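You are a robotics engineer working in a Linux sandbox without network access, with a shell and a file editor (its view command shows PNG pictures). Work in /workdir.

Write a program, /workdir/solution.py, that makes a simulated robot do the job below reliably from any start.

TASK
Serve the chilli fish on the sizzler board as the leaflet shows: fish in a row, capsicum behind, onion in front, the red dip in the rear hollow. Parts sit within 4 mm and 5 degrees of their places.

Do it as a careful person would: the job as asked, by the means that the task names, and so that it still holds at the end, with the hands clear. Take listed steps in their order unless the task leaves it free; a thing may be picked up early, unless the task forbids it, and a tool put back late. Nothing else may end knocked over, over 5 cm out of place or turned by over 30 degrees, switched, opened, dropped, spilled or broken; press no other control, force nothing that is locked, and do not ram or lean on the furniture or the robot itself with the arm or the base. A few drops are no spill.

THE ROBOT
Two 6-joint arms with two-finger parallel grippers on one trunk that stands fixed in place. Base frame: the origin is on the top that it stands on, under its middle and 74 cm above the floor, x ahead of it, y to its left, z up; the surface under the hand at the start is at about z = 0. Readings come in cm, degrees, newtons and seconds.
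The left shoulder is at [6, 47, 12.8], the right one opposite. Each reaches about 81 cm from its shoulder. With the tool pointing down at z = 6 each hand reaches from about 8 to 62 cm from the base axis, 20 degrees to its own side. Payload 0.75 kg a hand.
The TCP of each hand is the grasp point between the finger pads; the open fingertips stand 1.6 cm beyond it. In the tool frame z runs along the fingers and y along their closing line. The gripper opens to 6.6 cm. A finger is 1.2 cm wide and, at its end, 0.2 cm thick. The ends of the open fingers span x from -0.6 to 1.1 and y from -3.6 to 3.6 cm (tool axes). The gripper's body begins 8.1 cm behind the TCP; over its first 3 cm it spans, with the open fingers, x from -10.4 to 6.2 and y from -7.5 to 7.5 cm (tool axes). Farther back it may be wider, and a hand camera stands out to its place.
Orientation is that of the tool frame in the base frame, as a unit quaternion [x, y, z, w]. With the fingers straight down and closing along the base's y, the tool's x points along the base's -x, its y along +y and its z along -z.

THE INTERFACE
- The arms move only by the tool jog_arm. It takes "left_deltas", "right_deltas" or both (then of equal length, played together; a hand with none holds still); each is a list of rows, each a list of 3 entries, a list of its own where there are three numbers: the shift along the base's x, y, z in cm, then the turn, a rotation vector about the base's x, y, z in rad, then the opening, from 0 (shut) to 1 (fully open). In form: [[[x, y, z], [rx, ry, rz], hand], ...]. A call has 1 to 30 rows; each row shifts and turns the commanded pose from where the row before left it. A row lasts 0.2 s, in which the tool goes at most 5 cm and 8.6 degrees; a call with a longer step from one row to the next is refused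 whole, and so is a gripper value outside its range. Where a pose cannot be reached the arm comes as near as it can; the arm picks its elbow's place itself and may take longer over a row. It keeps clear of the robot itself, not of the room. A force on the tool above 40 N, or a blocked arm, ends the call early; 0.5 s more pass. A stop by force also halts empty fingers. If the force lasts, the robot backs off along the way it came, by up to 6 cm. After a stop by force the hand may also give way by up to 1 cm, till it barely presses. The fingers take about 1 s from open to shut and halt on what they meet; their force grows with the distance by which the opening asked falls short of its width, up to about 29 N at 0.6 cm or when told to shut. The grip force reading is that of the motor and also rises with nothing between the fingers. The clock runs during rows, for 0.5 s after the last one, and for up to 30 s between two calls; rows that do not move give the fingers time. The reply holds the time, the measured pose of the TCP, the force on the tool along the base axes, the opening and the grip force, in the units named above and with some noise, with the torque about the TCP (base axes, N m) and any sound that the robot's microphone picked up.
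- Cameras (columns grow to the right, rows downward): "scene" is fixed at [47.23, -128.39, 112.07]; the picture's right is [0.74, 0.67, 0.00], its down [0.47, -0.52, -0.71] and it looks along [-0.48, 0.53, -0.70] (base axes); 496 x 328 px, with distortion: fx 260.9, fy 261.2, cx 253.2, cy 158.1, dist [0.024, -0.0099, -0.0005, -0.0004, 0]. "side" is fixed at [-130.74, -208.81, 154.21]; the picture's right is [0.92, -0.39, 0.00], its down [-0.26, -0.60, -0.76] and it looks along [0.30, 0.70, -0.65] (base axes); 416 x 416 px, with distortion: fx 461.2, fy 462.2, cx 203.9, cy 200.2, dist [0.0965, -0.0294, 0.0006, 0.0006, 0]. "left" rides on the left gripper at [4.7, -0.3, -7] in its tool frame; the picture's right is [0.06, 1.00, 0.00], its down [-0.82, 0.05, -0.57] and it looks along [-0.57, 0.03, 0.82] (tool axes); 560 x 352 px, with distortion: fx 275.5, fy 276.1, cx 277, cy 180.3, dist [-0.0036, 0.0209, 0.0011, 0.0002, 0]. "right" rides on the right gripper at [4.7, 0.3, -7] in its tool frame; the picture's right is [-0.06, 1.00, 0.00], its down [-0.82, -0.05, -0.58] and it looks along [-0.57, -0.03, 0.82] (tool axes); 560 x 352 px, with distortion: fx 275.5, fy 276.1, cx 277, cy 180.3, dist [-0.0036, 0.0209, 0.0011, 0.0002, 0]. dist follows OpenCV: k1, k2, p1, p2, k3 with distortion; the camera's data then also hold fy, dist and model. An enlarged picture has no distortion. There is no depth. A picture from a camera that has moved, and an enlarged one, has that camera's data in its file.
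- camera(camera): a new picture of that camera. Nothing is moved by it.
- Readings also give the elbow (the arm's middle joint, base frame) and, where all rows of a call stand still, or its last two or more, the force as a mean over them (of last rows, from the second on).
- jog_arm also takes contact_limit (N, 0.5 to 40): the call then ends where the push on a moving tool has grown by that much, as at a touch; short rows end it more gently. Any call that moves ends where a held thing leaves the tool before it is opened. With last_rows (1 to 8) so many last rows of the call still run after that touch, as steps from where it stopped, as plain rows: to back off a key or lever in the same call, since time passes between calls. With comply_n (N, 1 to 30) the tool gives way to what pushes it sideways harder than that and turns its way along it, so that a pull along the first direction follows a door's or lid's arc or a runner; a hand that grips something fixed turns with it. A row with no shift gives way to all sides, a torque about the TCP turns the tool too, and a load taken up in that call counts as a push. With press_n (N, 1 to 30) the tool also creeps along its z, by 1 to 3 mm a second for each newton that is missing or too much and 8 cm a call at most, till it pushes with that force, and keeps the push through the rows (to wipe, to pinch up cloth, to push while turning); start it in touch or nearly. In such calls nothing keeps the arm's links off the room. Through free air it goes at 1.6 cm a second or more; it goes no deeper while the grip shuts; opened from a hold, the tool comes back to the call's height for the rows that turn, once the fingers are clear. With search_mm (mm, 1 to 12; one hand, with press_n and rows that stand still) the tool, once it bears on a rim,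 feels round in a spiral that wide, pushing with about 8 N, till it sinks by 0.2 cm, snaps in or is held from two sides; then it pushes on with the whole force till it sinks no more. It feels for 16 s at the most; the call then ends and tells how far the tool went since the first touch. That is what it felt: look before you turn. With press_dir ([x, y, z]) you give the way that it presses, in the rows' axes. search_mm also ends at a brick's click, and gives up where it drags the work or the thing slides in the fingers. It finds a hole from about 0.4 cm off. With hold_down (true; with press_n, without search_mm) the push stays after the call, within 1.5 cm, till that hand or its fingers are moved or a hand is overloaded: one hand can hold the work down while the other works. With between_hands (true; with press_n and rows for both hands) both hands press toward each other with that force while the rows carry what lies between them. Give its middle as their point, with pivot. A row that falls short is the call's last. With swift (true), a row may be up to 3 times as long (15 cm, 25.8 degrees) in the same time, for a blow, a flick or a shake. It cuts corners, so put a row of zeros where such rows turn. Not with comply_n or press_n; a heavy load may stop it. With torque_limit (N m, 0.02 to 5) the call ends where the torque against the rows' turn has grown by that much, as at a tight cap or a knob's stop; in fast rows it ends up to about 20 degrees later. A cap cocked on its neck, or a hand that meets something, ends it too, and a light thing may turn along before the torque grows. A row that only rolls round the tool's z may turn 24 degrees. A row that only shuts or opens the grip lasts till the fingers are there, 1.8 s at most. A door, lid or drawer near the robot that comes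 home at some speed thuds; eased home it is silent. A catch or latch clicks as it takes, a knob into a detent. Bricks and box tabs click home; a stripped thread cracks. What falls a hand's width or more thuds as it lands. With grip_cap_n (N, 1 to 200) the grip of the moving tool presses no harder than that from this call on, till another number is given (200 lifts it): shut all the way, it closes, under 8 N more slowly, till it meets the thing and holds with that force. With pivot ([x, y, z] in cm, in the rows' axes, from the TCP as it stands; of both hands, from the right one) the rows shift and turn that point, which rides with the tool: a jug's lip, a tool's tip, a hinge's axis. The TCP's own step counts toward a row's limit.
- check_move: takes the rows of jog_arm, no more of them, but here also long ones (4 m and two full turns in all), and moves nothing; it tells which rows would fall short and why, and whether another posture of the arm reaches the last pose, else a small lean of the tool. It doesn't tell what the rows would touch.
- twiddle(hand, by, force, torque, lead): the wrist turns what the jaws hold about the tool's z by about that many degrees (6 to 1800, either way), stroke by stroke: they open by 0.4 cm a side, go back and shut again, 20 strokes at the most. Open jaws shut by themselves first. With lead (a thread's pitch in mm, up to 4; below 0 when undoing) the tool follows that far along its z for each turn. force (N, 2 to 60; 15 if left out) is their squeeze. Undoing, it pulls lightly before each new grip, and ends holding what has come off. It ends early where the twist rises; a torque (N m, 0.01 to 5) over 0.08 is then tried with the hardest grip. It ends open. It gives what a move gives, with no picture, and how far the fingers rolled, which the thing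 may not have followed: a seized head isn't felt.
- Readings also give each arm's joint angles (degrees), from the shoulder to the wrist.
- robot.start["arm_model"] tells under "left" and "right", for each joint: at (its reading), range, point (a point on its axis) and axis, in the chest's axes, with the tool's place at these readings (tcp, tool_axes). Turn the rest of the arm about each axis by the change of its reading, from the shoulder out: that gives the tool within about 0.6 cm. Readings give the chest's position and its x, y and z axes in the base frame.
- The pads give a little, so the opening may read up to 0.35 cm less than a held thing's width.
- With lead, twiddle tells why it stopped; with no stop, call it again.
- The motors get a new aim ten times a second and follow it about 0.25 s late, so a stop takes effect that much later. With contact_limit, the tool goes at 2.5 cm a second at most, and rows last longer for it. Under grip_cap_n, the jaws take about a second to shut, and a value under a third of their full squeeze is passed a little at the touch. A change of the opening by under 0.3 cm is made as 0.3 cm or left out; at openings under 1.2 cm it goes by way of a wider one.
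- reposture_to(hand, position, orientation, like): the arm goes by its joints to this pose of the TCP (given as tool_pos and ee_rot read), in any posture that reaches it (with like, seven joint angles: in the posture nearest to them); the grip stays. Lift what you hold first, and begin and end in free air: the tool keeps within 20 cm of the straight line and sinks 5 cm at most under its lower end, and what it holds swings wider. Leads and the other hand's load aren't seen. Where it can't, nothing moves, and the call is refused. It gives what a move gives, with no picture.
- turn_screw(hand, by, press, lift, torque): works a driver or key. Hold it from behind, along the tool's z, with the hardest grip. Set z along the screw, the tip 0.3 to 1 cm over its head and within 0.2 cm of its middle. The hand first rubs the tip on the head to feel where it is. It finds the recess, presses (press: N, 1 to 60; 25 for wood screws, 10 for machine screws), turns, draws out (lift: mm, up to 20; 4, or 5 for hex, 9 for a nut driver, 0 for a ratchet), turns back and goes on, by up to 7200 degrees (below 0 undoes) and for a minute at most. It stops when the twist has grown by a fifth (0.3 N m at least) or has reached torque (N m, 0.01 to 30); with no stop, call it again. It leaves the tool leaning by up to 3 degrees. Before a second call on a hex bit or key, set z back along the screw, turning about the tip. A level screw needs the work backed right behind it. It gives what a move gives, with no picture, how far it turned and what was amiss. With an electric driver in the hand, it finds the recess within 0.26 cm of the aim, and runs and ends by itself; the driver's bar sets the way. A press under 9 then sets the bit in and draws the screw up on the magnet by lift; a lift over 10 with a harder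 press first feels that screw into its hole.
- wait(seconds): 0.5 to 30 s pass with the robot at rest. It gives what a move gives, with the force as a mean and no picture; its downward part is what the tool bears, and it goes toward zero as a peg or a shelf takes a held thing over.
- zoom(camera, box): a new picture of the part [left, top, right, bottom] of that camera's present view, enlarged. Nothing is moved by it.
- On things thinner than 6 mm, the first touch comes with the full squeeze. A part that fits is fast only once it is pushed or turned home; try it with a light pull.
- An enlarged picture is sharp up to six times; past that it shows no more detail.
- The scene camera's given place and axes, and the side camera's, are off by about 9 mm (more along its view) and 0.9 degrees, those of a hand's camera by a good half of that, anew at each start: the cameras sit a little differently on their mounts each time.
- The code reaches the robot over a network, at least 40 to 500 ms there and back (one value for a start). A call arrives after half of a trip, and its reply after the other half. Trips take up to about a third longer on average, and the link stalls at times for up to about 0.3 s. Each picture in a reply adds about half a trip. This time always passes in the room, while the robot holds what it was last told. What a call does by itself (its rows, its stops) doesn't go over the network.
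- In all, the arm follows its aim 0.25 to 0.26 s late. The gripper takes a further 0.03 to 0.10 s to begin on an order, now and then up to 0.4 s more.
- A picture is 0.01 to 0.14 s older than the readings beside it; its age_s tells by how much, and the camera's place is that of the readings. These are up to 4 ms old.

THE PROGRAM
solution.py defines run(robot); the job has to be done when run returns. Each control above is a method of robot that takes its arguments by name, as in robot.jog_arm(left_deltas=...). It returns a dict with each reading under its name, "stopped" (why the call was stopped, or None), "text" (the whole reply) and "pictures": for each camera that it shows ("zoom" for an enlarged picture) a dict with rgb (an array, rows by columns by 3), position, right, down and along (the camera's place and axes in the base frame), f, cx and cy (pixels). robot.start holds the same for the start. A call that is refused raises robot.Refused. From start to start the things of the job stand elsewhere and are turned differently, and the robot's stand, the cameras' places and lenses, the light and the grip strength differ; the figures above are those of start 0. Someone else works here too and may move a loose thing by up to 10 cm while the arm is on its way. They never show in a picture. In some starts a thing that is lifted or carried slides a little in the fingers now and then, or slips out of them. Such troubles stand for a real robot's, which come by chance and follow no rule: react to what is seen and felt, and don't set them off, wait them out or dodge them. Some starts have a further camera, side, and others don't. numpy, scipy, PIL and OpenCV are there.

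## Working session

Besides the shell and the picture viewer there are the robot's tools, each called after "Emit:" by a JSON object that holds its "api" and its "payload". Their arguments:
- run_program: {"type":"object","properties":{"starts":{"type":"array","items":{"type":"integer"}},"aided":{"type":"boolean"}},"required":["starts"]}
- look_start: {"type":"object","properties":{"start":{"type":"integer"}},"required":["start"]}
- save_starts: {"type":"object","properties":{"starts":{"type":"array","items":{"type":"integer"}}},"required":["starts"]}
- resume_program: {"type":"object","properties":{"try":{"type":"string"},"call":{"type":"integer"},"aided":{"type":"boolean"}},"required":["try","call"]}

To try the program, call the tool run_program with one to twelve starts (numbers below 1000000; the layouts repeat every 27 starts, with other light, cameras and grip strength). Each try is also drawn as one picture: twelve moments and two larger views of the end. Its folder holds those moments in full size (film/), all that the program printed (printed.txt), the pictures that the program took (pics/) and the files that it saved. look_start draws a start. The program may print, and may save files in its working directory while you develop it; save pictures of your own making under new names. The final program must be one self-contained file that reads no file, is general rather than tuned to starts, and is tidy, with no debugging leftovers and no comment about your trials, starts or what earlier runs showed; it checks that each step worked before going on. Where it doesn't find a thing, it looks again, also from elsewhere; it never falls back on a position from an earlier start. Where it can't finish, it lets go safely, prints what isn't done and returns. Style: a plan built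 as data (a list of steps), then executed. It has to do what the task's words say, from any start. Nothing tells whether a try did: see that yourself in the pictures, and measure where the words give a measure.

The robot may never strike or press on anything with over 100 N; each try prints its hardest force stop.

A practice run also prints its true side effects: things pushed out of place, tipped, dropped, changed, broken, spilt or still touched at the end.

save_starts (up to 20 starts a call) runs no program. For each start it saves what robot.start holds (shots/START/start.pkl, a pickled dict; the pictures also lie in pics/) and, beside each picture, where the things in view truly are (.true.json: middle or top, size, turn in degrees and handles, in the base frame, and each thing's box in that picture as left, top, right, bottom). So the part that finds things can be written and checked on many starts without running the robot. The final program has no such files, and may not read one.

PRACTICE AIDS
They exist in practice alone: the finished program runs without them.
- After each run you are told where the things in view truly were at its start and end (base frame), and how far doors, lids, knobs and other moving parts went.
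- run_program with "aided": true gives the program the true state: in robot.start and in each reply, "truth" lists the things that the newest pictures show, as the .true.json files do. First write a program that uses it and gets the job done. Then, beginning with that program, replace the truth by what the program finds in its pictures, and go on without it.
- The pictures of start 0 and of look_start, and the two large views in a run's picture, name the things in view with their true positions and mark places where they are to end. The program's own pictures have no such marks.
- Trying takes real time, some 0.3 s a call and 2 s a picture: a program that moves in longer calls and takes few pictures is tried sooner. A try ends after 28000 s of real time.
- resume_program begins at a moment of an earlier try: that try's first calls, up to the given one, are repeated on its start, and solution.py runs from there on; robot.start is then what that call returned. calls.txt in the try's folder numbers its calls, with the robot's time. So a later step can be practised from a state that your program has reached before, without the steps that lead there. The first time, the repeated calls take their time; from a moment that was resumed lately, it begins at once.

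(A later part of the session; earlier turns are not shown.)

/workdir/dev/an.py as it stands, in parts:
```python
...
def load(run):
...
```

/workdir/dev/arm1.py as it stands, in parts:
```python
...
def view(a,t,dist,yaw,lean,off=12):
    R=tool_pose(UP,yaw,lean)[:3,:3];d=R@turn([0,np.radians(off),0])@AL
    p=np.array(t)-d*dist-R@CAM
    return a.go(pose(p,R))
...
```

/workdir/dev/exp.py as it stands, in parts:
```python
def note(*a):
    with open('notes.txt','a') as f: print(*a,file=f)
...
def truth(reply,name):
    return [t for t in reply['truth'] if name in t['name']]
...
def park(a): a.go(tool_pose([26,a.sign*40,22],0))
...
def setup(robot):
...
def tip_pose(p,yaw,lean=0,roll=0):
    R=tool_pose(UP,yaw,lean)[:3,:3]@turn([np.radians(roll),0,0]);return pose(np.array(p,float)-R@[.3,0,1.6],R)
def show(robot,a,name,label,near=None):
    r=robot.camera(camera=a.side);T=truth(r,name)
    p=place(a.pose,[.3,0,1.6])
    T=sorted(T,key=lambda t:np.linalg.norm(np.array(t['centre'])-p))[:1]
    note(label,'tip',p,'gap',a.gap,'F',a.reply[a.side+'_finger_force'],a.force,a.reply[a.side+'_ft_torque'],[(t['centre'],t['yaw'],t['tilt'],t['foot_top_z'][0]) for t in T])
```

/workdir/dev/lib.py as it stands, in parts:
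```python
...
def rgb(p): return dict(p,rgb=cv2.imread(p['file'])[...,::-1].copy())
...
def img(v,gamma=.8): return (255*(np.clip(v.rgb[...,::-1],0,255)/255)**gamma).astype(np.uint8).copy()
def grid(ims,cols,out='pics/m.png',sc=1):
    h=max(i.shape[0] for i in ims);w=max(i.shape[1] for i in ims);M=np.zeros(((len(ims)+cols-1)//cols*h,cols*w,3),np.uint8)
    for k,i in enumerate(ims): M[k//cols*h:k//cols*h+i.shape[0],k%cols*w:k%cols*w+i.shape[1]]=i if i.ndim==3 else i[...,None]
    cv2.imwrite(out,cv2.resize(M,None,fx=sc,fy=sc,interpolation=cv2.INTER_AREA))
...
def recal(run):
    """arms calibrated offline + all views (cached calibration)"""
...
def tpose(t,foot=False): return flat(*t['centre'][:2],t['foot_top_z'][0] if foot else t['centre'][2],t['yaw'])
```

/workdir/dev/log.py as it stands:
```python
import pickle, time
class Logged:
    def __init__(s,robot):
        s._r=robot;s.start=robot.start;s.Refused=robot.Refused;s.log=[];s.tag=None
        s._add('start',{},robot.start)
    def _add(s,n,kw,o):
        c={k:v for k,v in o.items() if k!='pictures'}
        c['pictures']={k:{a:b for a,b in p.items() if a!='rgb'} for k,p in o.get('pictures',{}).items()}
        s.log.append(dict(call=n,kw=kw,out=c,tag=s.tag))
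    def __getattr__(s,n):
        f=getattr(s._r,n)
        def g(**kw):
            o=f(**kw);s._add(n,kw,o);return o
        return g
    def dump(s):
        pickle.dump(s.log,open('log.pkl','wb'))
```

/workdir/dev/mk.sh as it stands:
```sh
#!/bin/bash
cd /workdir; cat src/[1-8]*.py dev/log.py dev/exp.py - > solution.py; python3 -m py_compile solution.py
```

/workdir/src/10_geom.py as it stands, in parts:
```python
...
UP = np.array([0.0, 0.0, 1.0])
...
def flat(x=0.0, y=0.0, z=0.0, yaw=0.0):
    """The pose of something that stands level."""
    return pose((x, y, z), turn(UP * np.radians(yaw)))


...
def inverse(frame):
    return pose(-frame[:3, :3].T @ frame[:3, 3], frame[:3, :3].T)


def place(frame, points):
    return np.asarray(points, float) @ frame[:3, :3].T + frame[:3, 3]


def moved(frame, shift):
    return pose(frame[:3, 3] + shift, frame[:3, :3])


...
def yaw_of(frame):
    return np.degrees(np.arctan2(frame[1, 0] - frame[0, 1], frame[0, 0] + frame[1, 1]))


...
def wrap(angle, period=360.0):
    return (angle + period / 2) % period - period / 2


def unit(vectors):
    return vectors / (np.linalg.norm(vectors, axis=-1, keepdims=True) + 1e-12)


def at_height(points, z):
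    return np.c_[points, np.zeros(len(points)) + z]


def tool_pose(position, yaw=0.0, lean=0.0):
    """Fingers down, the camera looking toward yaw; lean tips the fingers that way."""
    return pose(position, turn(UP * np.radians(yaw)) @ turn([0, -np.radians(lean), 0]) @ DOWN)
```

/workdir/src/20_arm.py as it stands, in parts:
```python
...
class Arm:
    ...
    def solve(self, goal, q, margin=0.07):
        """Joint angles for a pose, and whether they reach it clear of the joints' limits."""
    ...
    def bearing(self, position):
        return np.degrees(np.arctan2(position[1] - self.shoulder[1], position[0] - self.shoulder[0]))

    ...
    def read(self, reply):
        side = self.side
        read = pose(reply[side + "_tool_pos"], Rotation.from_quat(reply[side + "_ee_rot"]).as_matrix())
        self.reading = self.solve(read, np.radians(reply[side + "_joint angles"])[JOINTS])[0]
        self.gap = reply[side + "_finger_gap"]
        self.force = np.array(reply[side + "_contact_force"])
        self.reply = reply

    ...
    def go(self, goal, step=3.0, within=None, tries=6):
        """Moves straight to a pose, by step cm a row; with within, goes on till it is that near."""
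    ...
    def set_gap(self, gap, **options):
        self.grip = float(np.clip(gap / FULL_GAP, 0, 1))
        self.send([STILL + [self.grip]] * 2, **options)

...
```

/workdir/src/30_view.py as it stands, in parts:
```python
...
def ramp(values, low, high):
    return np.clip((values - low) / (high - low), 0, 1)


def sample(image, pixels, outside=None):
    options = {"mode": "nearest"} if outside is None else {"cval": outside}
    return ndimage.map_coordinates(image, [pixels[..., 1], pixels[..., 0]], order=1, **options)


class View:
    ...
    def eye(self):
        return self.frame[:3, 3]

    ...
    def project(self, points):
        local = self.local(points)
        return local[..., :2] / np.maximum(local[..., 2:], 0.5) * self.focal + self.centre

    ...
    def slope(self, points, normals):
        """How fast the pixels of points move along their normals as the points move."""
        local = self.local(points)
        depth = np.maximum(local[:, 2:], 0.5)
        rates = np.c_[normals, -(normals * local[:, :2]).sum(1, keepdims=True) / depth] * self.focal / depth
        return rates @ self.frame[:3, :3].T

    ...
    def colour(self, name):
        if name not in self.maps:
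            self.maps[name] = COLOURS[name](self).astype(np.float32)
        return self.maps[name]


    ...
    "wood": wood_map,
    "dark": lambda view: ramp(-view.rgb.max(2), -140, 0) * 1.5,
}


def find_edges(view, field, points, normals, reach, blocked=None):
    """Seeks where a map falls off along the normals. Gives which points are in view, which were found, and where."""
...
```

View /workdir/runs/010_start25/film.png

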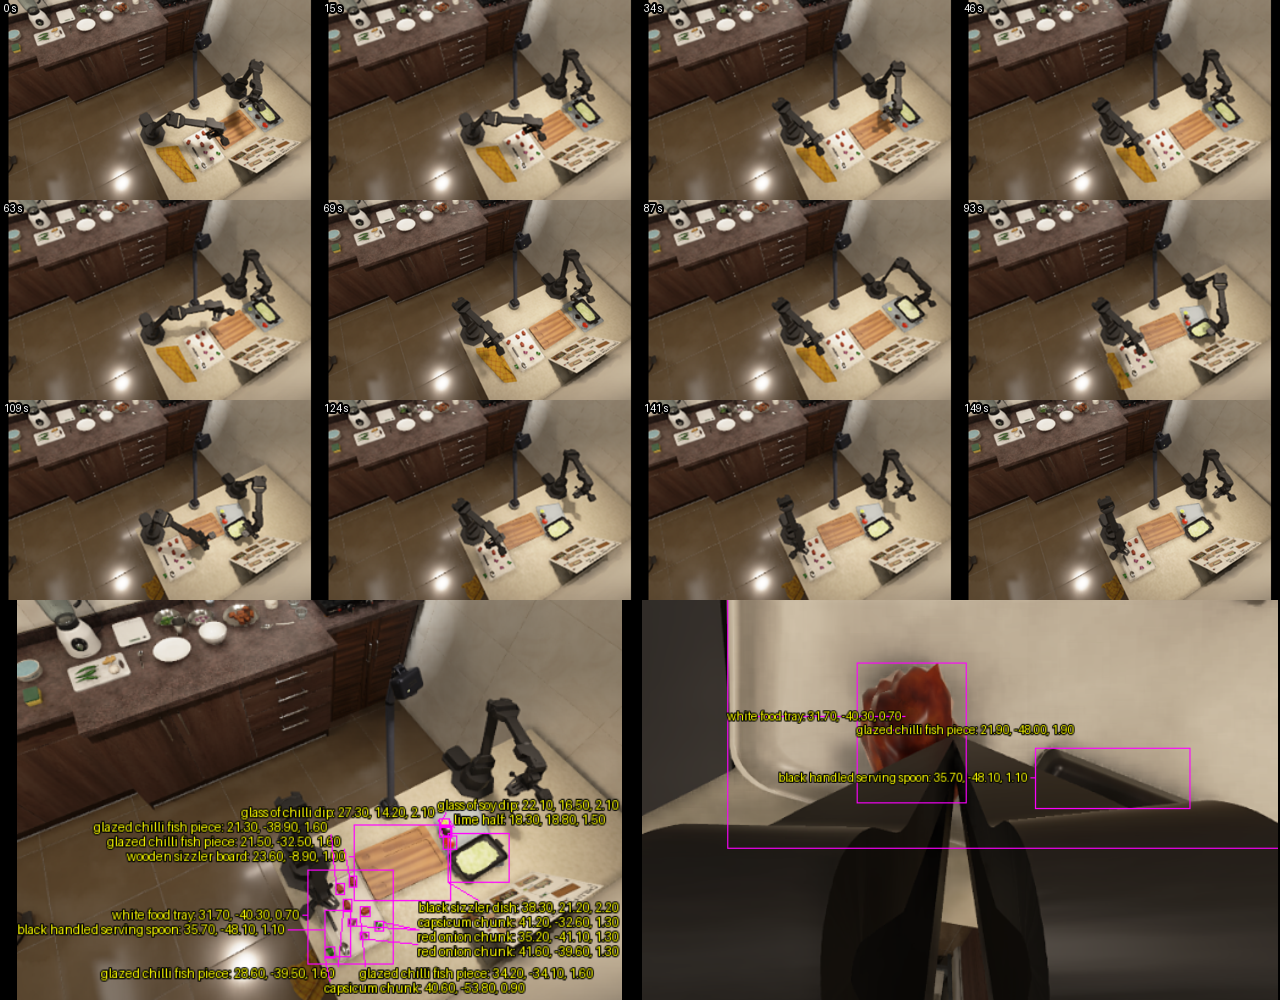

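```bash
cd /workdir; cat >> dev/exp.py <<'E'
def test(robot,a,name,k,dyaw,gap,z,cap,dx=0,dy=0,to=None):
    robot.tag=name
    T=truth(robot.camera(camera='scene'),name)[k];note(T)
    y=T['yaw']+dyaw;c=place(flat(*T['centre'][:2],T['foot_top_z'][0],T['yaw']),[dx,dy,z]);y=a.bearing(c)+wrap(y-a.bearing(c),180)
    a.set_gap(gap)
    a.go(tip_pose(c+UP*7,y));a.go(tip_pose(c+UP*3,y),1,.15);show(robot,a,name,'above')
    a.go(tip_pose(c,y),.7,.15,2);show(robot,a,name,'down')
    a.set_gap(0,grip_cap_n=cap);show(robot,a,name,'shut')
    a.go(tip_pose(c+UP*7,y),1);show(robot,a,name,'up')
    if to is not None: c,y=to
    else: a.go(tip_pose(c+UP*7+[0,5,0],y+40),3);show(robot,a,name,'carried')
    a.go(tip_pose(c+UP*6,y),3);a.go(tip_pose(c+UP*1,y),1,.15,2);show(robot,a,name,'back')
    a.go(tip_pose(c-UP*.1,y),.5);show(robot,a,name,'set')
    a.set_gap(min(a.gap+.8,6.6));show(robot,a,name,'open')
    a.go(tip_pose(c+UP*7,y),1);show(robot,a,name,'away')
E
dev/mk.sh <<'E'
def main(robot):
    L,R,b,V=setup(robot)
    robot.tag='dish'
    for roll,carry in((16,0),(26,0),(16,1)):
        note('ROLL',roll)
        T=truth(robot.camera(camera='scene'),'dish')[0];d=flat(*T['centre'][:2],0,T['yaw']);y0=T['yaw']
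        p=place(d,[0.2,6.5,.95]);g=tip_pose(p,y0,8,roll);back=-g[:3,2];note(back)
        L.set_gap(1.4)
        L.go(moved(g,UP*8));L.go(moved(g,back*2.2),1,.15);show(robot,L,'dish','above')
        L.go(g,.5,.15,2);show(robot,L,'dish','down')
        L.set_gap(0);show(robot,L,'dish','shut')
        for h in(2,4,9):
            L.go(moved(g,UP*h),.7);show(robot,L,'dish','up%d'%h)
        if carry:
            T=truth(robot.camera(camera='scene'),'dish')[0];assert T['foot_top_z'][0]>5
            q=place(b,[-4.5+.2,2.6+6.5,2.05]);y1=yaw_of(b);g=tip_pose(q,y1,8,roll)
            L.go(moved(g,UP*8),2);show(robot,L,'dish','over')
            R.go(tool_pose([34,-12,14],80,20));robot.camera(camera='right')
        for h in(4,2,1,0):
            L.go(moved(g,UP*h),.7,.2,2);show(robot,L,'dish','down%.1f'%h)
            if carry: robot.camera(camera='right')
        L.set_gap(1.4);show(robot,L,'dish','open')
        L.go(moved(g,-g[:3,2]*4),1);show(robot,L,'dish','away');L.go(moved(g,UP*9))
    park(L);robot.camera(camera='right');park(R)
    note(place(b,[-4.5,2.6,0]),y1)
    test(robot,R,'fish',0,0,4.6,.5,5)
    test(robot,R,'fish',1,90,6,.5,5)
    test(robot,R,'onion',0,0,4,.3,5)
    test(robot,R,'capsicum',0,90,5.2,.2,5)
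    test(robot,R,'spoon',0,0,3,.25,15,-1.5)
    park(R)
    test(robot,L,'soy',0,0,6.6,1.6,12,to=(place(b,[13.8,-.2,1.5+1.6]),-60))
    test(robot,L,'lime',0,0,5.5,.7,5,to=(place(b,[13.8,-7,1.5+.7]),-60))
    park(L);robot.camera(camera='scene')
E
```

```text
(no output)
```

Emit:
{"api": "run_program", "payload": {"starts": [25], "aided": true}}

```text
start 25: the program crashed; ended at 295 s after 243 calls; force stops 0; side effects: sz capsicum is still touched; picture: runs/011_start25/film.png
truly, at the start (base frame, cm): wooden sizzler board middle [35.7, 17.0, 1.0], turned -88.0 degrees; black sizzler dish middle [37.3, 54.8, 1.4], turned 0.0 degrees; glazed chilli fish piece middle [27.0, -8.3, 1.6], turned -10.0 degrees; glazed chilli fish piece middle [27.2, -14.7, 1.6], turned 15.0 degrees; glazed chilli fish piece middle [27.4, -24.0, 1.6], turned -64.0 degrees; glazed chilli fish piece middle [39.9, -9.3, 1.6], turned 93.0 degrees; glazed chilli fish piece middle [34.5, -15.0, 1.6], turned -5.0 degrees; capsicum chunk middle [46.8, -7.5, 1.3], turned 38.0 degrees; capsicum chunk middle [46.6, -28.6, 0.9], turned -173.0 degrees; red onion chunk middle [41.2, -16.3, 1.3], turned 51.0 degrees; red onion chunk middle [47.5, -14.5, 1.3], turned -100.0 degrees; glass of chilli dip middle [47.0, 43.3, 2.1], turned -90.0 degrees; glass of soy dip middle [38.0, 43.3, 2.1], turned -90.0 degrees; lime half middle [28.7, 43.4, 1.5], turned -90.0 degrees; black handled serving spoon middle [42.0, -23.3, 1.1], turned -180.0 degrees; white food tray middle [37.5, -15.5, 0.7], turned -90.0 degrees
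truly, at the end (base frame, cm): wooden sizzler board middle [35.7, 17.0, 1.0], turned -88.0 degrees; black sizzler dish middle [38.1, 21.6, 2.4], turned -89.0 degrees; glazed chilli fish piece middle [26.7, -8.5, 1.6], turned -9.0 degrees; glazed chilli fish piece middle [27.0, -24.1, 1.6], turned -64.0 degrees; glazed chilli fish piece middle [39.4, -9.4, 1.6], turned 94.0 degrees; glazed chilli fish piece middle [34.1, -15.0, 1.6], turned -5.0 degrees; capsicum chunk middle [46.9, -7.1, 7.4], turned 34.0 degrees; capsicum chunk middle [46.6, -28.6, 0.9], turned -173.0 degrees; red onion chunk middle [41.1, -16.5, 1.3], turned 48.0 degrees; red onion chunk middle [47.1, -14.5, 1.3], turned -100.0 degrees; glass of chilli dip middle [47.1, 43.3, 2.1], turned -90.0 degrees; glass of soy dip middle [38.1, 43.3, 2.1], turned -90.0 degrees; lime half middle [28.8, 43.4, 1.5], turned -90.0 degrees; black handled serving spoon middle [41.7, -23.3, 1.1], turned -180.0 degrees; white food tray middle [37.1, -15.6, 0.7], turned -90.0 degrees; grey serving tray middle [37.3, 51.2, 0.7], turned -90.0 degrees
Traceback (most recent call last):
  File "solution.py", line 545, in run
    try: main(robot)
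         ~~~~^^^^^^^
  File "solution.py", line 628, in main
    test(robot,R,'capsicum',0,90,5.2,.2,5)
    ~~~~^^^^^^^^^^^^^^^^^^^^^^^^^^^^^^^^^^
  File "solution.py", line 595, in test
    else: a.go(tip_pose(c+UP*7+[0,5,0],y+40),3);show(robot,a,name,'carried')
          ~~~~^^^^^^^^^^^^^^^^^^^^^^^^^^^^^^^^^
  File "solution.py", line 226, in go
    raise Trouble("a pose is out of the %s arm's reach" % self.side)
<run_path>.Trouble: a pose is out of the right arm's reach
```

```bash
cd /workdir; tail -n +5 runs/011_start25/notes.txt | sed 's/  */ /g'
```

```text
ROLL 16
[-0.13 0.28 0.95]
above tip [37.15 61.84 3.02] gap 1.36 F 0.2 [ 3.4 2.6 -1.8] [0.0, 0.04, -0.03] [([37.3, 54.8, 1.4], 0.0, 0, 0.4)]
down tip [37.39 61.27 1.01] gap 1.36 F 0.1 [ 0.3 -0.7 1.6] [-0.07, 0.06, 0.01] [([37.3, 54.8, 1.4], 0.0, 0, 0.4)]
shut tip [37.43 61.2 0.99] gap 0.42 F 26.6 [1. 3.2 4.7] [-0.36, 0.24, 0.03] [([37.3, 54.9, 1.4], 0.0, 0, 0.4)]
up2 tip [37.27 61.22 2.49] gap 0.35 F 26.7 [ 0.5 -0.2 -7.2] [0.26, -0.2, 0.11] [([37.0, 55.0, 2.1], -2.0, 7, 0.3)]
up4 tip [37.47 61.33 4.79] gap 0.45 F 26.7 [-0.2 -0.6 -7.3] [0.38, -0.07, 0.04] [([37.2, 55.2, 3.6], -1.0, 13, 1.0)]
up9 tip [37.64 61.42 10.02] gap 0.45 F 27.7 [ 0.8 0.7 -7.1] [0.41, -0.04, 0.03] [([37.5, 55.3, 8.8], -1.0, 14, 6.0)]
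down4.0 tip [37.38 61.39 4.98] gap 0.45 F 26.9 [ 0.4 0. -2.5] [0.31, 0.07, -0.05] [([37.2, 55.2, 3.8], -1.0, 13, 1.0)]
down2.0 tip [37.54 61.13 2.95] gap 0.38 F 27.3 [ 0. 1.1 -3.1] [0.19, 0.1, 0.01] [([37.3, 54.9, 2.3], -1.0, 8, 0.3)]
down1.0 tip [37.59 61.2 2.06] gap 0.35 F 27.2 [0.6 2. 2.4] [-0.32, 0.13, -0.11] [([37.3, 54.9, 1.9], -1.0, 4, 0.3)]
down0.0 tip [37.48 61.23 1.07] gap 0.42 F 27.2 [1.9 2. 1.5] [-0.35, 0.03, 0.07] [([37.3, 54.9, 1.4], -1.0, 0, 0.4)]
open tip [37.47 61.22 1.05] gap 1.44 F 0.1 [-0.2 0.6 0.6] [-0.01, 0.0, 0.0] [([37.3, 54.9, 1.4], -1.0, 0, 0.4)]
away tip [36.88 62.48 4.61] gap 1.44 F 0.0 [ 0.8 0.8 -1.9] [0.07, -0.05, 0.02] [([37.3, 54.9, 1.4], -1.0, 0, 0.4)]
ROLL 26
[-0.12 0.44 0.89]
above tip [37.25 62.31 2.94] gap 1.44 F 0.1 [0.9 0.5 1. ] [-0.03, 0.04, -0.03] [([37.3, 54.9, 1.4], -1.0, 0, 0.4)]
down tip [37.61 61.43 1.22] gap 1.29 F 0.1 [-9.6 -2. 15.3] [0.11, 0.17, 0.12] [([37.3, 54.9, 1.4], -1.0, 0, 0.4)]
shut tip [37.75 61.25 0.97] gap 0.42 F 27.2 [-4. -1.8 8.8] [0.14, 0.32, 0.2] [([37.4, 55.0, 1.4], -1.0, 0, 0.4)]
up2 tip [37.36 61.38 1.91] gap 0.45 F 27.3 [ 0.6 -0.8 -7.8] [0.41, -0.08, 0.05] [([36.6, 55.2, 1.9], -5.0, 4, 0.3)]
up4 tip [37.5 61.58 4.98] gap 0.49 F 27.2 [ 0.6 -0.3 -7.6] [0.4, -0.12, 0.03] [([36.8, 55.4, 4.7], -4.0, 5, 3.0)]
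up9 tip [38.02 61.8 10.05] gap 0.49 F 26.9 [ 0.1 -0.2 -7.3] [0.45, -0.08, 0.05] [([37.4, 55.6, 9.7], -3.0, 6, 7.7)]
down4.0 tip [37.61 61.45 5. ] gap 0.49 F 27.3 [-3.3 -3.2 -4.1] [0.36, 0.0, -0.02] [([37.0, 55.3, 4.7], -3.0, 6, 2.8)]
down2.0 tip [37.54 61.34 2.95] gap 0.49 F 27.2 [-0.4 0.6 -4. ] [0.3, 0.02, -0.04] [([36.9, 55.1, 2.7], -4.0, 5, 1.0)]
down1.0 tip [37.57 61.33 1.95] gap 0.45 F 26.8 [ 0.1 0.3 -2.7] [0.24, 0.12, -0.03] [([36.9, 55.1, 1.9], -4.0, 4, 0.3)]
down0.0 tip [37.58 61.27 1.01] gap 0.38 F 27.3 [-0.7 1. 2.5] [0.27, 0.2, -0.12] [([36.9, 55.1, 1.4], -4.0, 0, 0.4)]
open tip [37.56 61.16 1.05] gap 1.29 F 0.0 [-0.8 -0.6 5.7] [0.07, 0.14, -0.03] [([36.9, 55.1, 1.4], -4.0, 0, 0.4)]
away tip [37.17 63.25 4.31] gap 1.4 F 0.1 [-0.2 -0.7 -1.6] [0.06, -0.03, 0.02] [([36.9, 55.1, 1.4], -4.0, 0, 0.4)]
ROLL 16
[-0.11 0.28 0.95]
above tip [37.35 62.19 3.1 ] gap 1.4 F 0.0 [-0.6 -1.9 -1.1] [0.07, -0.01, 0.0] [([36.9, 55.1, 1.4], -4.0, 0, 0.4)]
down tip [37.58 61.51 1.07] gap 1.29 F 0.0 [-5.5 -2.7 9.3] [0.07, 0.1, 0.06] [([36.9, 55.1, 1.4], -4.0, 0, 0.4)]
shut tip [37.63 61.46 0.9 ] gap 0.42 F 26.3 [-4. -2. 5.6] [-0.31, 0.22, 0.15] [([36.9, 55.2, 1.4], -4.0, 0, 0.4)]
up2 tip [37.32 61.58 2.4 ] gap 0.35 F 26.9 [ 1.1 -0.5 -7.1] [0.27, -0.06, 0.04] [([36.4, 55.4, 2.1], -6.0, 7, 0.3)]
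up4 tip [37.51 61.86 4.84] gap 0.49 F 27.5 [ 0.4 0.8 -7.7] [0.31, -0.08, 0.06] [([36.6, 55.8, 3.5], -6.0, 16, 0.6)]
up9 tip [37.78 61.76 10.03] gap 0.53 F 27.1 [-0.3 -0.9 -7.6] [0.35, -0.11, 0.06] [([36.9, 55.8, 8.5], -6.0, 17, 5.3)]
over tip [45.08 21.65 10.02] gap 0.53 F 26.9 [-5.6 3. -5.7] [-0.04, -0.4, 0.02] [([38.9, 21.8, 8.4], -90.0, 18, 4.9)]
down4.0 tip [44.65 21.17 6.03] gap 0.53 F 26.6 [ 0.4 -0.6 -4.1] [0.03, -0.21, -0.03] [([38.4, 21.4, 4.4], -91.0, 18, 1.1)]
down2.0 tip [44.65 21.31 4.09] gap 0.38 F 26.9 [ 3.1 0. -2. ] [0.05, -0.17, 0.09] [([38.2, 21.5, 3.4], -90.0, 9, 1.3)]
down1.0 tip [44.68 21.4 3.19] gap 0.35 F 26.9 [ 4.8 -0.4 1.4] [0.21, 0.25, 0.14] [([38.2, 21.5, 3.0], -89.0, 5, 1.3)]
down0.0 tip [44.65 21.49 2.19] gap 0.42 F 27.2 [-2.3 6.2 10.6] [0.2, 0.19, 0.28] [([38.1, 21.5, 2.5], -89.0, 1, 1.4)]
open tip [44.61 21.43 2.32] gap 1.33 F 0.0 [ 0.1 -0.2 6.4] [0.09, 0.07, -0.02] [([38.1, 21.5, 2.4], -89.0, 0, 1.4)]
away tip [45.18 21.46 4.97] gap 1.4 F 0.1 [-1.2 0.5 -1.2] [-0.04, -0.08, 0.01] [([38.1, 21.6, 2.4], -89.0, 0, 1.4)]
[38.17 21.33 0. ] -88.93085084254518
{'name': 'glazed chilli fish piece', 'centre': [27.0, -8.3, 1.6], 'size': [4.6, 3.1, 2.4], 'yaw': -10.0, 'tilt': 0, 'foot_top_z': [0.4, 2.9]}
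above tip [27.04 -8.2 3.91] gap 4.58 F 0.1 [-0.6 0.2 -2.3] [0.08, -0.04, 0.0] [([27.0, -8.3, 1.6], -10.0, 0, 0.4)]
down tip [27.01 -8.27 0.78] gap 4.58 F 0.0 [0.2 0.3 2.6] [-0.12, 0.07, -0.04] [([27.0, -8.3, 1.6], -10.0, 0, 0.4)]
shut tip [26.88 -8.31 0.57] gap 2.87 F 4.1 [-0.6 -0.5 3.6] [0.0, 0.02, -0.04] [([27.0, -8.3, 1.6], -10.0, 0, 0.4)]
up tip [27.3 -8.11 7.81] gap 2.87 F 4.1 [-0.2 0.6 -2.3] [0.12, -0.03, 0.0] [([27.4, -8.1, 8.8], -10.0, 1, 7.6)]
carried tip [27.34 -3.13 8.37] gap 2.87 F 4.3 [-1.9 -4.2 -0.6] [0.06, -0.06, 0.02] [([27.5, -3.3, 9.4], 30.0, 1, 8.1)]
back tip [27.06 -8.39 1.83] gap 2.87 F 3.9 [-0.4 -1.1 0.5] [-0.1, -0.01, 0.03] [([27.2, -8.3, 2.9], -10.0, 0, 1.6)]
set tip [26.99 -8.51 0.7 ] gap 2.87 F 3.9 [-0.7 0.8 1. ] [-0.1, 0.01, -0.01] [([27.1, -8.5, 1.7], -10.0, 0, 0.5)]
open tip [27. -8.51 0.62] gap 3.67 F 0.0 [0.3 1. 1.3] [-0.09, 0.02, 0.04] [([27.1, -8.5, 1.6], -9.0, 0, 0.4)]
away tip [27.01 -8.34 7.36] gap 3.67 F 0.1 [ 0.9 0. -2.8] [0.11, -0.03, 0.02] [([27.1, -8.5, 1.6], -9.0, 0, 0.4)]
{'name': 'glazed chilli fish piece', 'centre': [27.2, -14.7, 1.6], 'size': [4.6, 3.1, 2.4], 'yaw': 15.0, 'tilt': 0, 'foot_top_z': [0.4, 2.9]}
above tip [ 27.12 -14.68 3.78] gap 5.95 F 0.1 [-0.9 -2.5 0.6] [0.03, 0.02, 0.01] [([27.2, -14.7, 1.6], 15.0, 0, 0.4)]
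down tip [ 27.16 -14.64 0.99] gap 5.95 F 0.0 [0. 0.6 2.1] [-0.08, 0.05, 0.0] [([27.2, -14.7, 1.6], 15.0, 0, 0.4)]
shut tip [ 27.14 -14.7 0.8 ] gap 4.34 F 4.1 [-0.5 1.1 4.6] [-0.06, 0.01, 0.01] [([27.5, -14.7, 1.6], 14.0, 0, 0.4)]
up tip [ 27.36 -14.42 7.98] gap 4.34 F 4.0 [-0.3 0.8 -1.9] [0.08, -0.08, 0.0] [([27.7, -14.4, 8.8], 13.0, 0, 7.5)]
carried tip [27.29 -9.42 8.24] gap 4.34 F 3.8 [-2.5 -3.6 -2. ] [0.11, -0.08, 0.0] [([27.7, -9.5, 9.1], 53.0, 2, 7.8)]
back tip [ 27.09 -14.95 1.61] gap 4.34 F 4.1 [-1.4 -3.3 -0.5] [0.09, -0.05, 0.03] [([27.4, -14.9, 2.4], 13.0, 0, 1.2)]
set tip [ 27.14 -14.86 0.84] gap 4.34 F 4.1 [-2.2 -3.8 0.7] [-0.12, 0.04, 0.01] [([27.5, -14.8, 1.7], 13.0, 1, 0.4)]
open tip [ 27.26 -14.67 0.83] gap 5.14 F 0.0 [ 0. -1.7 0.5] [-0.12, 0.04, 0.02] [([27.5, -14.8, 1.6], 12.0, 0, 0.4)]
away tip [ 27.17 -14.51 7.66] gap 5.14 F 0.1 [ 0. -0.2 -2.2] [0.08, -0.09, 0.01] [([27.5, -14.8, 1.6], 12.0, 0, 0.4)]
{'name': 'red onion chunk', 'centre': [41.2, -16.3, 1.3], 'size': [3.8, 2.5, 1.7], 'yaw': 51.0, 'tilt': 0, 'foot_top_z': [0.4, 2.1]}
above tip [ 41.2 -16.33 3.67] gap 4.13 F 0.1 [ 0. -0.7 -0.9] [-0.02, 0.05, -0.09] [([41.2, -16.3, 1.3], 51.0, 0, 0.4)]
down tip [ 41.08 -16.42 0.57] gap 4.13 F 0.1 [0.7 0.7 0.7] [-0.06, 0.09, -0.02] [([41.2, -16.3, 1.3], 51.0, 0, 0.4)]
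shut tip [ 41.14 -16.53 0.48] gap 2.34 F 5.1 [ 0.2 -1.3 6.9] [-0.08, 0.0, -0.03] [([41.4, -16.5, 1.2], 47.0, 0, 0.4)]
up tip [ 41.25 -16.08 7.15] gap 2.34 F 5.0 [ 1. 0.5 -1.8] [0.08, -0.08, -0.03] [([41.5, -16.0, 7.9], 47.0, 0, 7.0)]
carried tip [ 41.27 -11. 8.31] gap 2.34 F 5.0 [-3.6 -4. -1.2] [0.03, -0.14, -0.04] [([41.6, -11.0, 9.1], 87.0, 2, 8.1)]
back tip [ 40.99 -16.46 1.33] gap 2.34 F 4.9 [-3.5 -2.2 0.2] [0.07, -0.11, 0.01] [([41.2, -16.4, 2.1], 47.0, 0, 1.2)]
set tip [ 41.1 -16.39 0.71] gap 2.34 F 4.7 [0.1 0.6 1. ] [-0.08, 0.04, 0.04] [([41.3, -16.3, 1.5], 47.0, 0, 0.6)]
open tip [ 41.05 -16.43 0.63] gap 3.11 F 0.0 [0.1 1.8 2. ] [-0.1, 0.06, 0.0] [([41.3, -16.3, 1.3], 48.0, 0, 0.4)]
away tip [ 41.29 -16.19 7.17] gap 3.11 F 0.2 [-0.2 0.4 -1.7] [0.07, -0.11, 0.01] [([41.3, -16.3, 1.3], 48.0, 0, 0.4)]
{'name': 'capsicum chunk', 'centre': [46.6, -7.4, 1.3], 'size': [3.8, 2.5, 1.7], 'yaw': 38.0, 'tilt': 0, 'foot_top_z': [0.4, 2.1]}
above tip [46.63 -7.35 3.94] gap 5.21 F 0.1 [-3.5 -4.1 -0.3] [0.01, -0.04, 0.01] [([46.6, -7.4, 1.3], 38.0, 0, 0.4)]
down tip [46.48 -7.5 0.46] gap 5.21 F 0.0 [-5.1 -5.3 1.6] [0.07, -0.13, -0.02] [([46.7, -7.3, 1.3], 38.0, 0, 0.4)]
shut tip [46.55 -7.42 0.47] gap 3.33 F 3.0 [-3.3 -3.6 2. ] [0.05, -0.05, 0.0] [([46.8, -7.1, 1.3], 33.0, 0, 0.4)]
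up tip [46.55 -7.44 6.65] gap 3.33 F 3.2 [-1.9 -2.4 -1.2] [0.05, -0.04, 0.0] [([46.9, -7.1, 7.4], 34.0, 1, 6.5)]
```

```bash
cd /workdir; cat > dev/b2.py <<'E'
from lib import *
def things(n):
    s=pickle.load(open(f'shots/{n}/start.pkl','rb'));T=[]
    for f in glob.glob(f'shots/{n}/**/*.true.json',recursive=True):
        X=json.load(open(f));X=X if isinstance(X,list) else X.get('things',X)
        for t in X:
            if not any(t['centre']==u['centre'] for u in T): T.append(t)
    return T
if __name__=='__main__':
  for n in range(27):
    T=things(n);tr=[t for t in T if 'white' in t['name']];P=[t for t in T if any(k in t['name'] for k in('fish','chunk','spoon'))]
    out=[]
    for t in P:
        f=tpose(t);cl=[]
        for ax in(0,1):
            w=t['size'][ax]/2
            pts=np.array([[s*a,b] for s in(1,-1) for a in np.linspace(w-.3,w+1.05,6) for b in(-.8,0,.8)]);pts=pts if ax==0 else pts[:,::-1]
            W=place(f,at_height(pts,0));d=9
            if tr:
                l=np.abs(place(inverse(tpose(tr[0])),W)[:,:2])-[12,15];e=l.max(1);d=np.maximum(e,-e-.6).min()
            d2=9
            for u in P:
                if u is not t:
                    l=np.abs(place(inverse(tpose(u)),W)[:,:2])-np.array(u['size'][:2])/2*([1,.5] if 'spoon' in u['name'] else 1);d2=min(d2,l.max(1).min())
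            cl.append((round(d,1),round(d2,1)))
        sp='spoon' in t['name']
        if (not sp and min(cl[0])<.15) or t['tilt'] or t['foot_top_z'][0]!=.4: out.append(f"{t['name'].split()[-2][:4]} z{t['foot_top_z'][0]} t{t['tilt']} {cl if not sp else ''}")
    d=[np.hypot(t['centre'][0]-6,t['centre'][1]+47) for t in P]
    print(n,len(P),'r %.0f-%.0f'%(min(d),max(d)),' | '.join(out).replace('np.float64',''))
E
python3 dev/b2.py
```

```text
0 10 r 28-53 caps z0.4 t0 [((-0.2), (1.5)), ((-0.1), (1.2))]
1 10 r 24-50 onio z0.4 t0 [((-0.2), (2.5)), ((-0.1), (3.5))]
2 10 r 25-46 
3 10 r 26-53 
4 10 r 24-47 fish z0.4 t0 [((-0.1), (1.8)), ((-0.3), (3.0))] | fish z0.4 t0 [((-0.3), (3.3)), ((0.9), (2.7))]
5 10 r 26-50 
6 10 r 18-41 
7 10 r 21-46 fish z0.4 t0 [((-0.3), (2.0)), ((-0.2), (2.4))] | caps z0.0 t0 [((-0.3), (1.8)), ((-0.1), (3.1))] | onio z0.4 t0 [((-0.3), (2.6)), ((0.8), (1.7))]
8 10 r 17-39 caps z0.0 t0 [((-0.3), (1.9)), ((0.2), (3.4))] | onio z0.4 t0 [((-0.3), (1.1)), ((-0.3), (2.6))]
9 9 r 27-45 caps z0.4 t0 [((-0.3), (3.3)), ((0.1), (3.6))] | serv z0.0 t0 
10 10 r 29-53 
11 10 r 26-51 fish z0.4 t0 [((-0.2), (2.8)), ((0.1), (2.3))] | caps z0.0 t0 [((-0.0), (3.2)), ((-0.3), (2.4))]
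12 10 r 23-52 fish z0.4 t0 [((-0.3), (2.1)), ((-0.3), (3.1))] | onio z0.4 t0 [((-0.3), (4.4)), ((0.8), (5.4))]
13 10 r 17-41 
14 10 r 26-52 
15 10 r 28-52 caps z0.4 t0 [((-0.3), (1.7)), ((-0.1), (1.3))]
16 10 r 24-48 fish z0.4 t0 [((-0.3), (2.1)), ((1.0), (4.0))] | fish z0.4 t0 [((-0.0), (2.4)), ((1.8), (2.6))] | fish z0.4 t0 [((-0.3), (2.9)), ((0.1), (3.0))] | caps z0.4 t0 [((-0.3), (2.4)), ((-0.2), (2.5))] | onio z0.0 t0 [((-0.2), (3.0)), ((-0.3), (2.4))]
17 10 r 25-51 fish z0.4 t0 [((-0.3), (3.8)), ((1.3), (2.7))] | fish z0.4 t0 [((-0.3), (2.7)), ((0.7), (1.6))] | onio z0.4 t0 [((-0.3), (2.5)), ((0.6), (1.7))]
18 10 r 25-51 fish z0.0 t0 [((0.7), (0.5)), ((-0.2), (2.2))] | fish z0.0 t0 [((0.2), (0.7)), ((-0.3), (2.0))] | onio z0.4 t0 [((-0.3), (1.6)), ((1.1), (2.4))]
19 9 r 24-50 fish z0.4 t0 [((-0.2), (5.4)), ((0.2), (7.0))] | caps z0.0 t0 [((1.8), (5.1)), ((0.4), (3.6))]
20 10 r 16-40 
21 10 r 24-51 fish z0.4 t0 [((-0.3), (2.3)), ((1.5), (1.4))] | onio z0.4 t0 [((-0.3), (4.7)), ((-0.3), (3.3))] | onio z0.0 t0 [((-0.3), (2.2)), ((-0.2), (2.7))]
22 10 r 24-48 
23 10 r 22-51 onio z0.4 t0 [((-0.3), (3.0)), ((-0.3), (1.8))]
24 10 r 29-54 fish z0.0 t0 [((-0.2), (2.5)), ((-0.2), (2.6))]
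25 10 r 31-57 fish z0.4 t0 [((-0.2), (3.0)), ((1.0), (2.5))] | caps z0.0 t0 [((-0.1), (3.2)), ((-0.3), (2.0))]
26 10 r 28-53 fish z0.4 t0 [((-0.3), (2.6)), ((1.1), (1.3))] | serv z0.4 t2 
```

```bash
cd /workdir; cat > dev/b1.py <<'E'
from lib import *
log,arms,V,b=recal('runs/009_start25')
def crop(v,c,r=95,k=2.6,g=.6):
    p=v.project(np.array(c));M=np.float32([[k,0,(r-p[0])*k],[0,k,(r-p[1])*k]]);im=cv2.imread(v.file)
    return (255*(cv2.warpAffine(im,M,(int(2*r*k),)*2,flags=cv2.INTER_CUBIC)/255)**g).astype(np.uint8)[::-1,::-1]
C=[v for v in V if v.tag=='capsicum'];O=[v for v in V if v.tag=='onion']
grid([crop(C[k],[46.6,-28.6,.9],120,2) for k in(6,9,10,11)]+[crop(O[k],[47.5,-14.5,1.3],120,2) for k in(1,2)],3)
E
python3 dev/b1.py
```

```text
(no output)
```

View /workdir/pics/m.png

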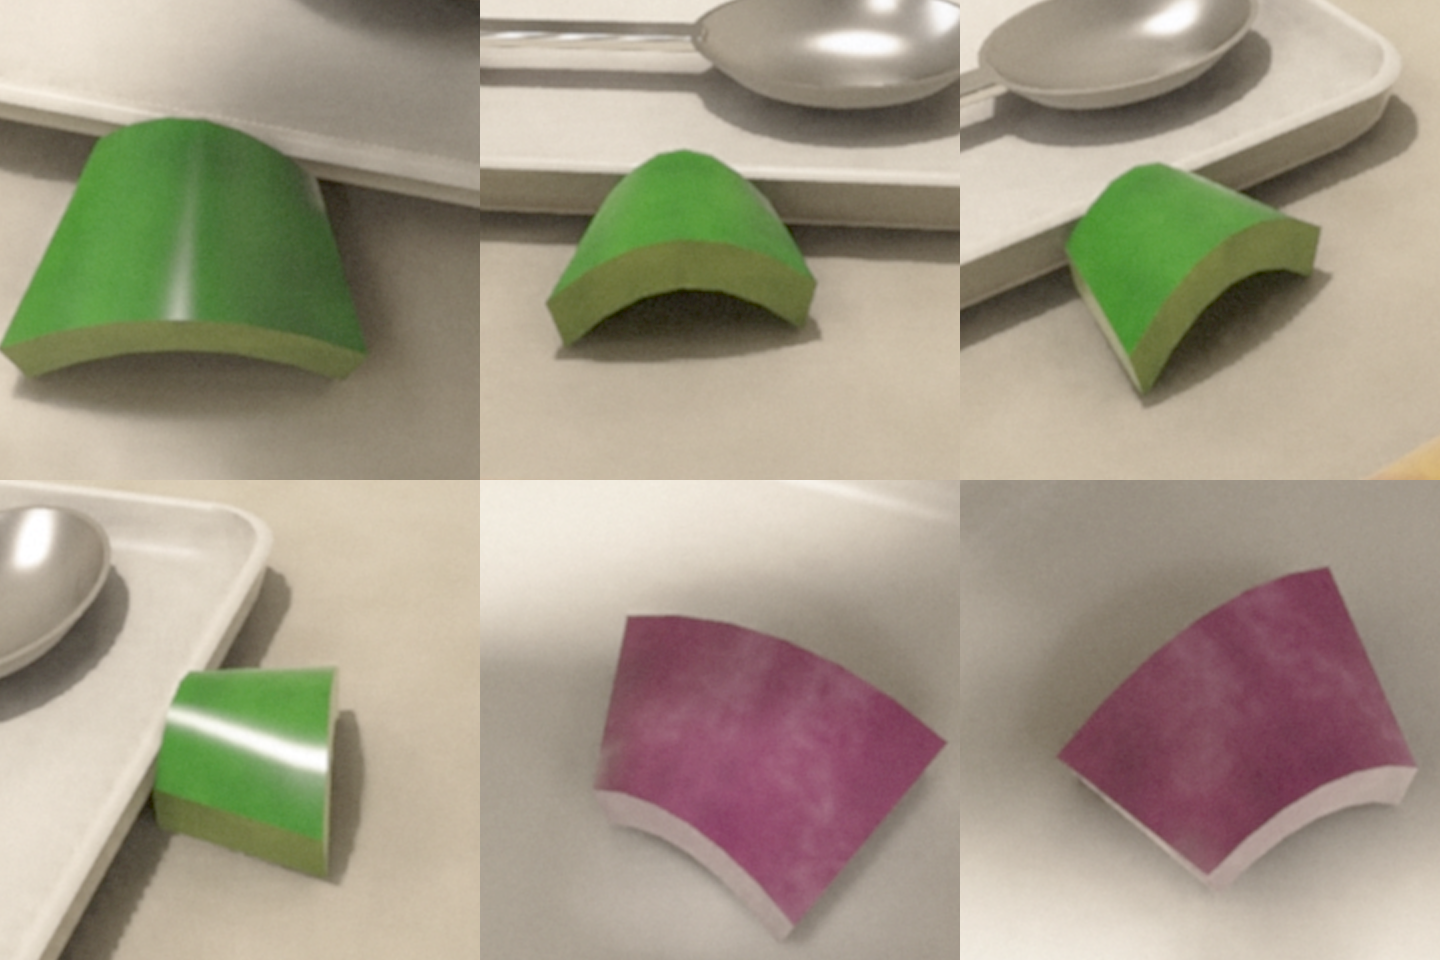

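```bash
cd /workdir; python3 - <<'E'
import re
s=open('src/30_view.py').read()
s=s.replace('''    "dark": lambda view: ramp(-view.rgb.max(2), -140, 0) * 1.5,
''','''    "dark": lambda view: ramp(-view.rgb.max(2), -140, 0) * 1.5,
    "red": lambda view: ramp(view.pink, 0.1, 0.42),
    "purple": lambda view: ramp(view.pink, 0.25, 0.7),
    "green": lambda view: ramp(-view.pink, 0.55, 1.15),
''')
open('src/30_view.py','w').write(s)
E
cat > src/45_skin.py <<'E'
class Skin:
    """A surface of one colour: a grid of points whose rows run anticlockwise and follow each other upward."""

    def __init__(self, grid, colour):
        self.points, self.colour = grid.reshape(-1, 3), colour
        index = np.arange(len(self.points)).reshape(grid.shape[:2])
        self.faces = np.stack([index[:-1, :-1], index[:-1, 1:], index[1:, 1:], index[1:, :-1]], -1).reshape(-1, 4)

    def facing(self, pixels):
        first, second = (pixels[self.faces[:, k + 2]] - pixels[self.faces[:, k]] for k in (0, 1))
        return self.faces[first[:, 0] * second[:, 1] < first[:, 1] * second[:, 0]]

    def draw(self, view, frame, mask):
        pixels = np.clip(view.project(place(frame, self.points)), -2000, 2000)
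        for corners in np.int32(np.round(pixels * 16))[self.facing(pixels)]:
            cv2.fillConvexPoly(mask, corners, 1, shift=4)
        return mask

    def edges(self, view, frame):
        """The ends of the edges that bound the surface in a view, and their outward normals in the picture."""
        pixels = view.project(place(frame, self.points))
        faces, count = self.facing(pixels), len(pixels)
        start, end = faces.ravel(), np.roll(faces, -1, 1).ravel()
        along = pixels[end] - pixels[start]
        keep = ~np.isin(start * count + end, end * count + start) & (np.linalg.norm(along, axis=1) > 0.5)
        start, end, normals = start[keep], end[keep], unit(along[keep] @ [[0, 1], [-1, 0]])
        mask = self.draw(view, frame, np.zeros(view.size[::-1], np.uint8))
        keep = sample(mask, (pixels[start] + pixels[end]) / 2 + 2 * normals, 0) == 0
        return start[keep], end[keep], normals[keep]

    def outline(self, view, frame):
        start, end, normals = self.edges(view, frame)
        return [(self.colour, (self.points[start] + self.points[end]) / 2, normals)]


E
cat > dev/fitshape.py <<'E'
from lib import *
from scipy.optimize import least_squares
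def fitshape(make,p0,sig,obs,reaches,reg=None,vs=.12,verbose=True):
    """obs: list of (view,frame). per-obs shift is free (prior vs). make(p)->Skin"""
    p=np.array(p0,float);off=np.zeros((len(obs),3));n=len(p)
    for reach in reaches:
        S=make(p);D=np.stack([(make(p+np.eye(n)[k]*1e-4).points-S.points)/1e-4 for k in range(n)],-1)
        J=[];E=[]
        for k,(v,f) in enumerate(obs):
            f=moved(f,off[k]);a,b,N=S.edges(v,f);P=place(f,(S.points[a]+S.points[b])/2)
            sc=v.focal/np.linalg.norm(f[:3,3]-v.eye)
            vis,fo,px=find_edges(v,v.colour(S.colour),P,N,max(2,round(reach*sc)))
            e=((v.project(P)-px)*N).sum(1)/sc;sl=v.slope(P,N)/sc
            j=np.zeros((len(e),n+3*len(obs)));j[:,:n]=np.einsum('ik,ikn->in',sl@f[:3,:3],(D[a]+D[b])/2);j[:,n+3*k:n+3*k+3]=sl
            J.append(j[fo]);E.append(e[fo])
        J=np.vstack(J);E=np.concatenate(E);s=max(reach/3,.03);w=1/(1+(E/s)**2)/.04**2
        H=J.T@(J*w[:,None]);g=J.T@(w*E);st=1/np.r_[np.ones(n)*sig,np.ones(3*len(obs))*vs]**2
        H+=np.diag(st);g+=st*np.r_[p-p0,off.ravel()]
        if reg is not None: H[:n,:n]+=reg.T@reg;g[:n]+=reg.T@reg@(p-p0)
        d=-np.linalg.solve(H,g);p+=d[:n];off+=d[n:].reshape(-1,3)
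        if verbose: print(reach,len(E),'med %.3f rms %.3f'%(np.median(abs(E)),E.std()),end=' | ')
    print();return p,off
def overlay(v,S,f,r=110,k=1.5):
    c=v.project(f[:3,3]+[0,0,1]);M=np.float32([[k,0,(r-c[0])*k],[0,k,(r-c[1])*k]]);im=cv2.warpAffine(img(v,.7),M,(int(2*r*k),)*2,flags=cv2.INTER_CUBIC)
    for col,P,N in S.outline(v,f):
        for p in (v.project(place(f,P))-c+r)*k: cv2.circle(im,(int(round(p[0])),int(round(p[1]))),1,(255,255,0),-1)
    return im
E
cat > dev/b3.py <<'E'
from fitshape import *
log,arms,V,b=recal('runs/009_start25')
def chunk(p,col):
    c=p[:12].reshape(2,2,3);s=np.linspace(0,1,13)[None,:,None];t=np.linspace(0,1,8)[:,None,None]
    G=(1-t)*((1-s)*c[0,0]+s*c[0,1])+t*((1-s)*c[1,0]+s*c[1,1]);u=2*s-1
    G=G+UP*((1-t)*p[12]+t*p[13])*(1-u*u)*(1+p[14]*u*u)
    return Skin(G,col)
for tag,col,f in(('capsicum','green',flat(46.6,-28.6,0,-173)),('onion','purple',flat(47.5,-14.5,.4,-100))):
    if tag=='capsicum': p0=np.array([-1.35,-.95,.7,1.25,-1.25,.7,-1.9,.95,.7,1.9,1.25,.7,1,1,0]);sig=np.r_[[.3]*14,.3]
    else: p0=p;sig=.05
    obs=[(v,f) for v in V if v.tag==tag]
    if tag=='capsicum': obs=obs[:12]+obs[14:]
    p,off=fitshape(lambda p:chunk(p,col),p0,sig,obs,[.5,.5,.4,.3,.2,.1,.1,.1],vs=.1 if tag=='capsicum' else .3)
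    print(p[:12].reshape(4,3),p[12:]);print(off.mean(0),off.std(0));S=chunk(p,col);print(S.points.min(0),S.points.max(0))
    if tag=='capsicum': ims=[]
    ims+=[overlay(v,S,moved(f,o),120,1.2) for (v,f),o in zip(obs,off)][::2 if tag=='capsicum' else 1]
grid(ims,6)
E
python3 dev/b3.py
```

```text
0.5 354 med 0.270 rms 0.299 | 0.5 465 med 0.058 rms 0.163 | 0.4 489 med 0.025 rms 0.082 | 0.3 494 med 0.019 rms 0.056 | 0.2 492 med 0.016 rms 0.045 | 0.1 477 med 0.014 rms 0.032 | 0.1 472 med 0.012 rms 0.031 | 0.1 476 med 0.012 rms 0.033 | 
[[-0.785 -0.743  0.828]
 [ 1.606 -1.062  0.814]
 [-1.484  1.157  0.805]
 [ 2.307  1.384  0.84 ]] [ 0.885  0.889 -0.013]
[-0.012 -0.007  0.004] [0.236 0.075 0.11 ]
[-1.484 -1.062  0.805] [2.307 1.384 1.712]
0.5 54 med 0.247 rms 0.321 | 0.5 113 med 0.060 rms 0.073 | 0.4 113 med 0.006 rms 0.022 | 0.3 113 med 0.006 rms 0.021 | 0.2 113 med 0.006 rms 0.015 | 0.1 113 med 0.006 rms 0.015 | 0.1 113 med 0.005 rms 0.016 | 0.1 113 med 0.004 rms 0.017 | 
[[-0.821 -0.774  0.816]
 [ 1.631 -1.073  0.828]
 [-1.491  1.15   0.804]
 [ 2.323  1.388  0.84 ]] [ 0.88   0.887 -0.008]
[-0.517  0.124  0.005] [0.074 0.034 0.022]
[-1.491 -1.073  0.804] [2.323 1.388 1.709]
```

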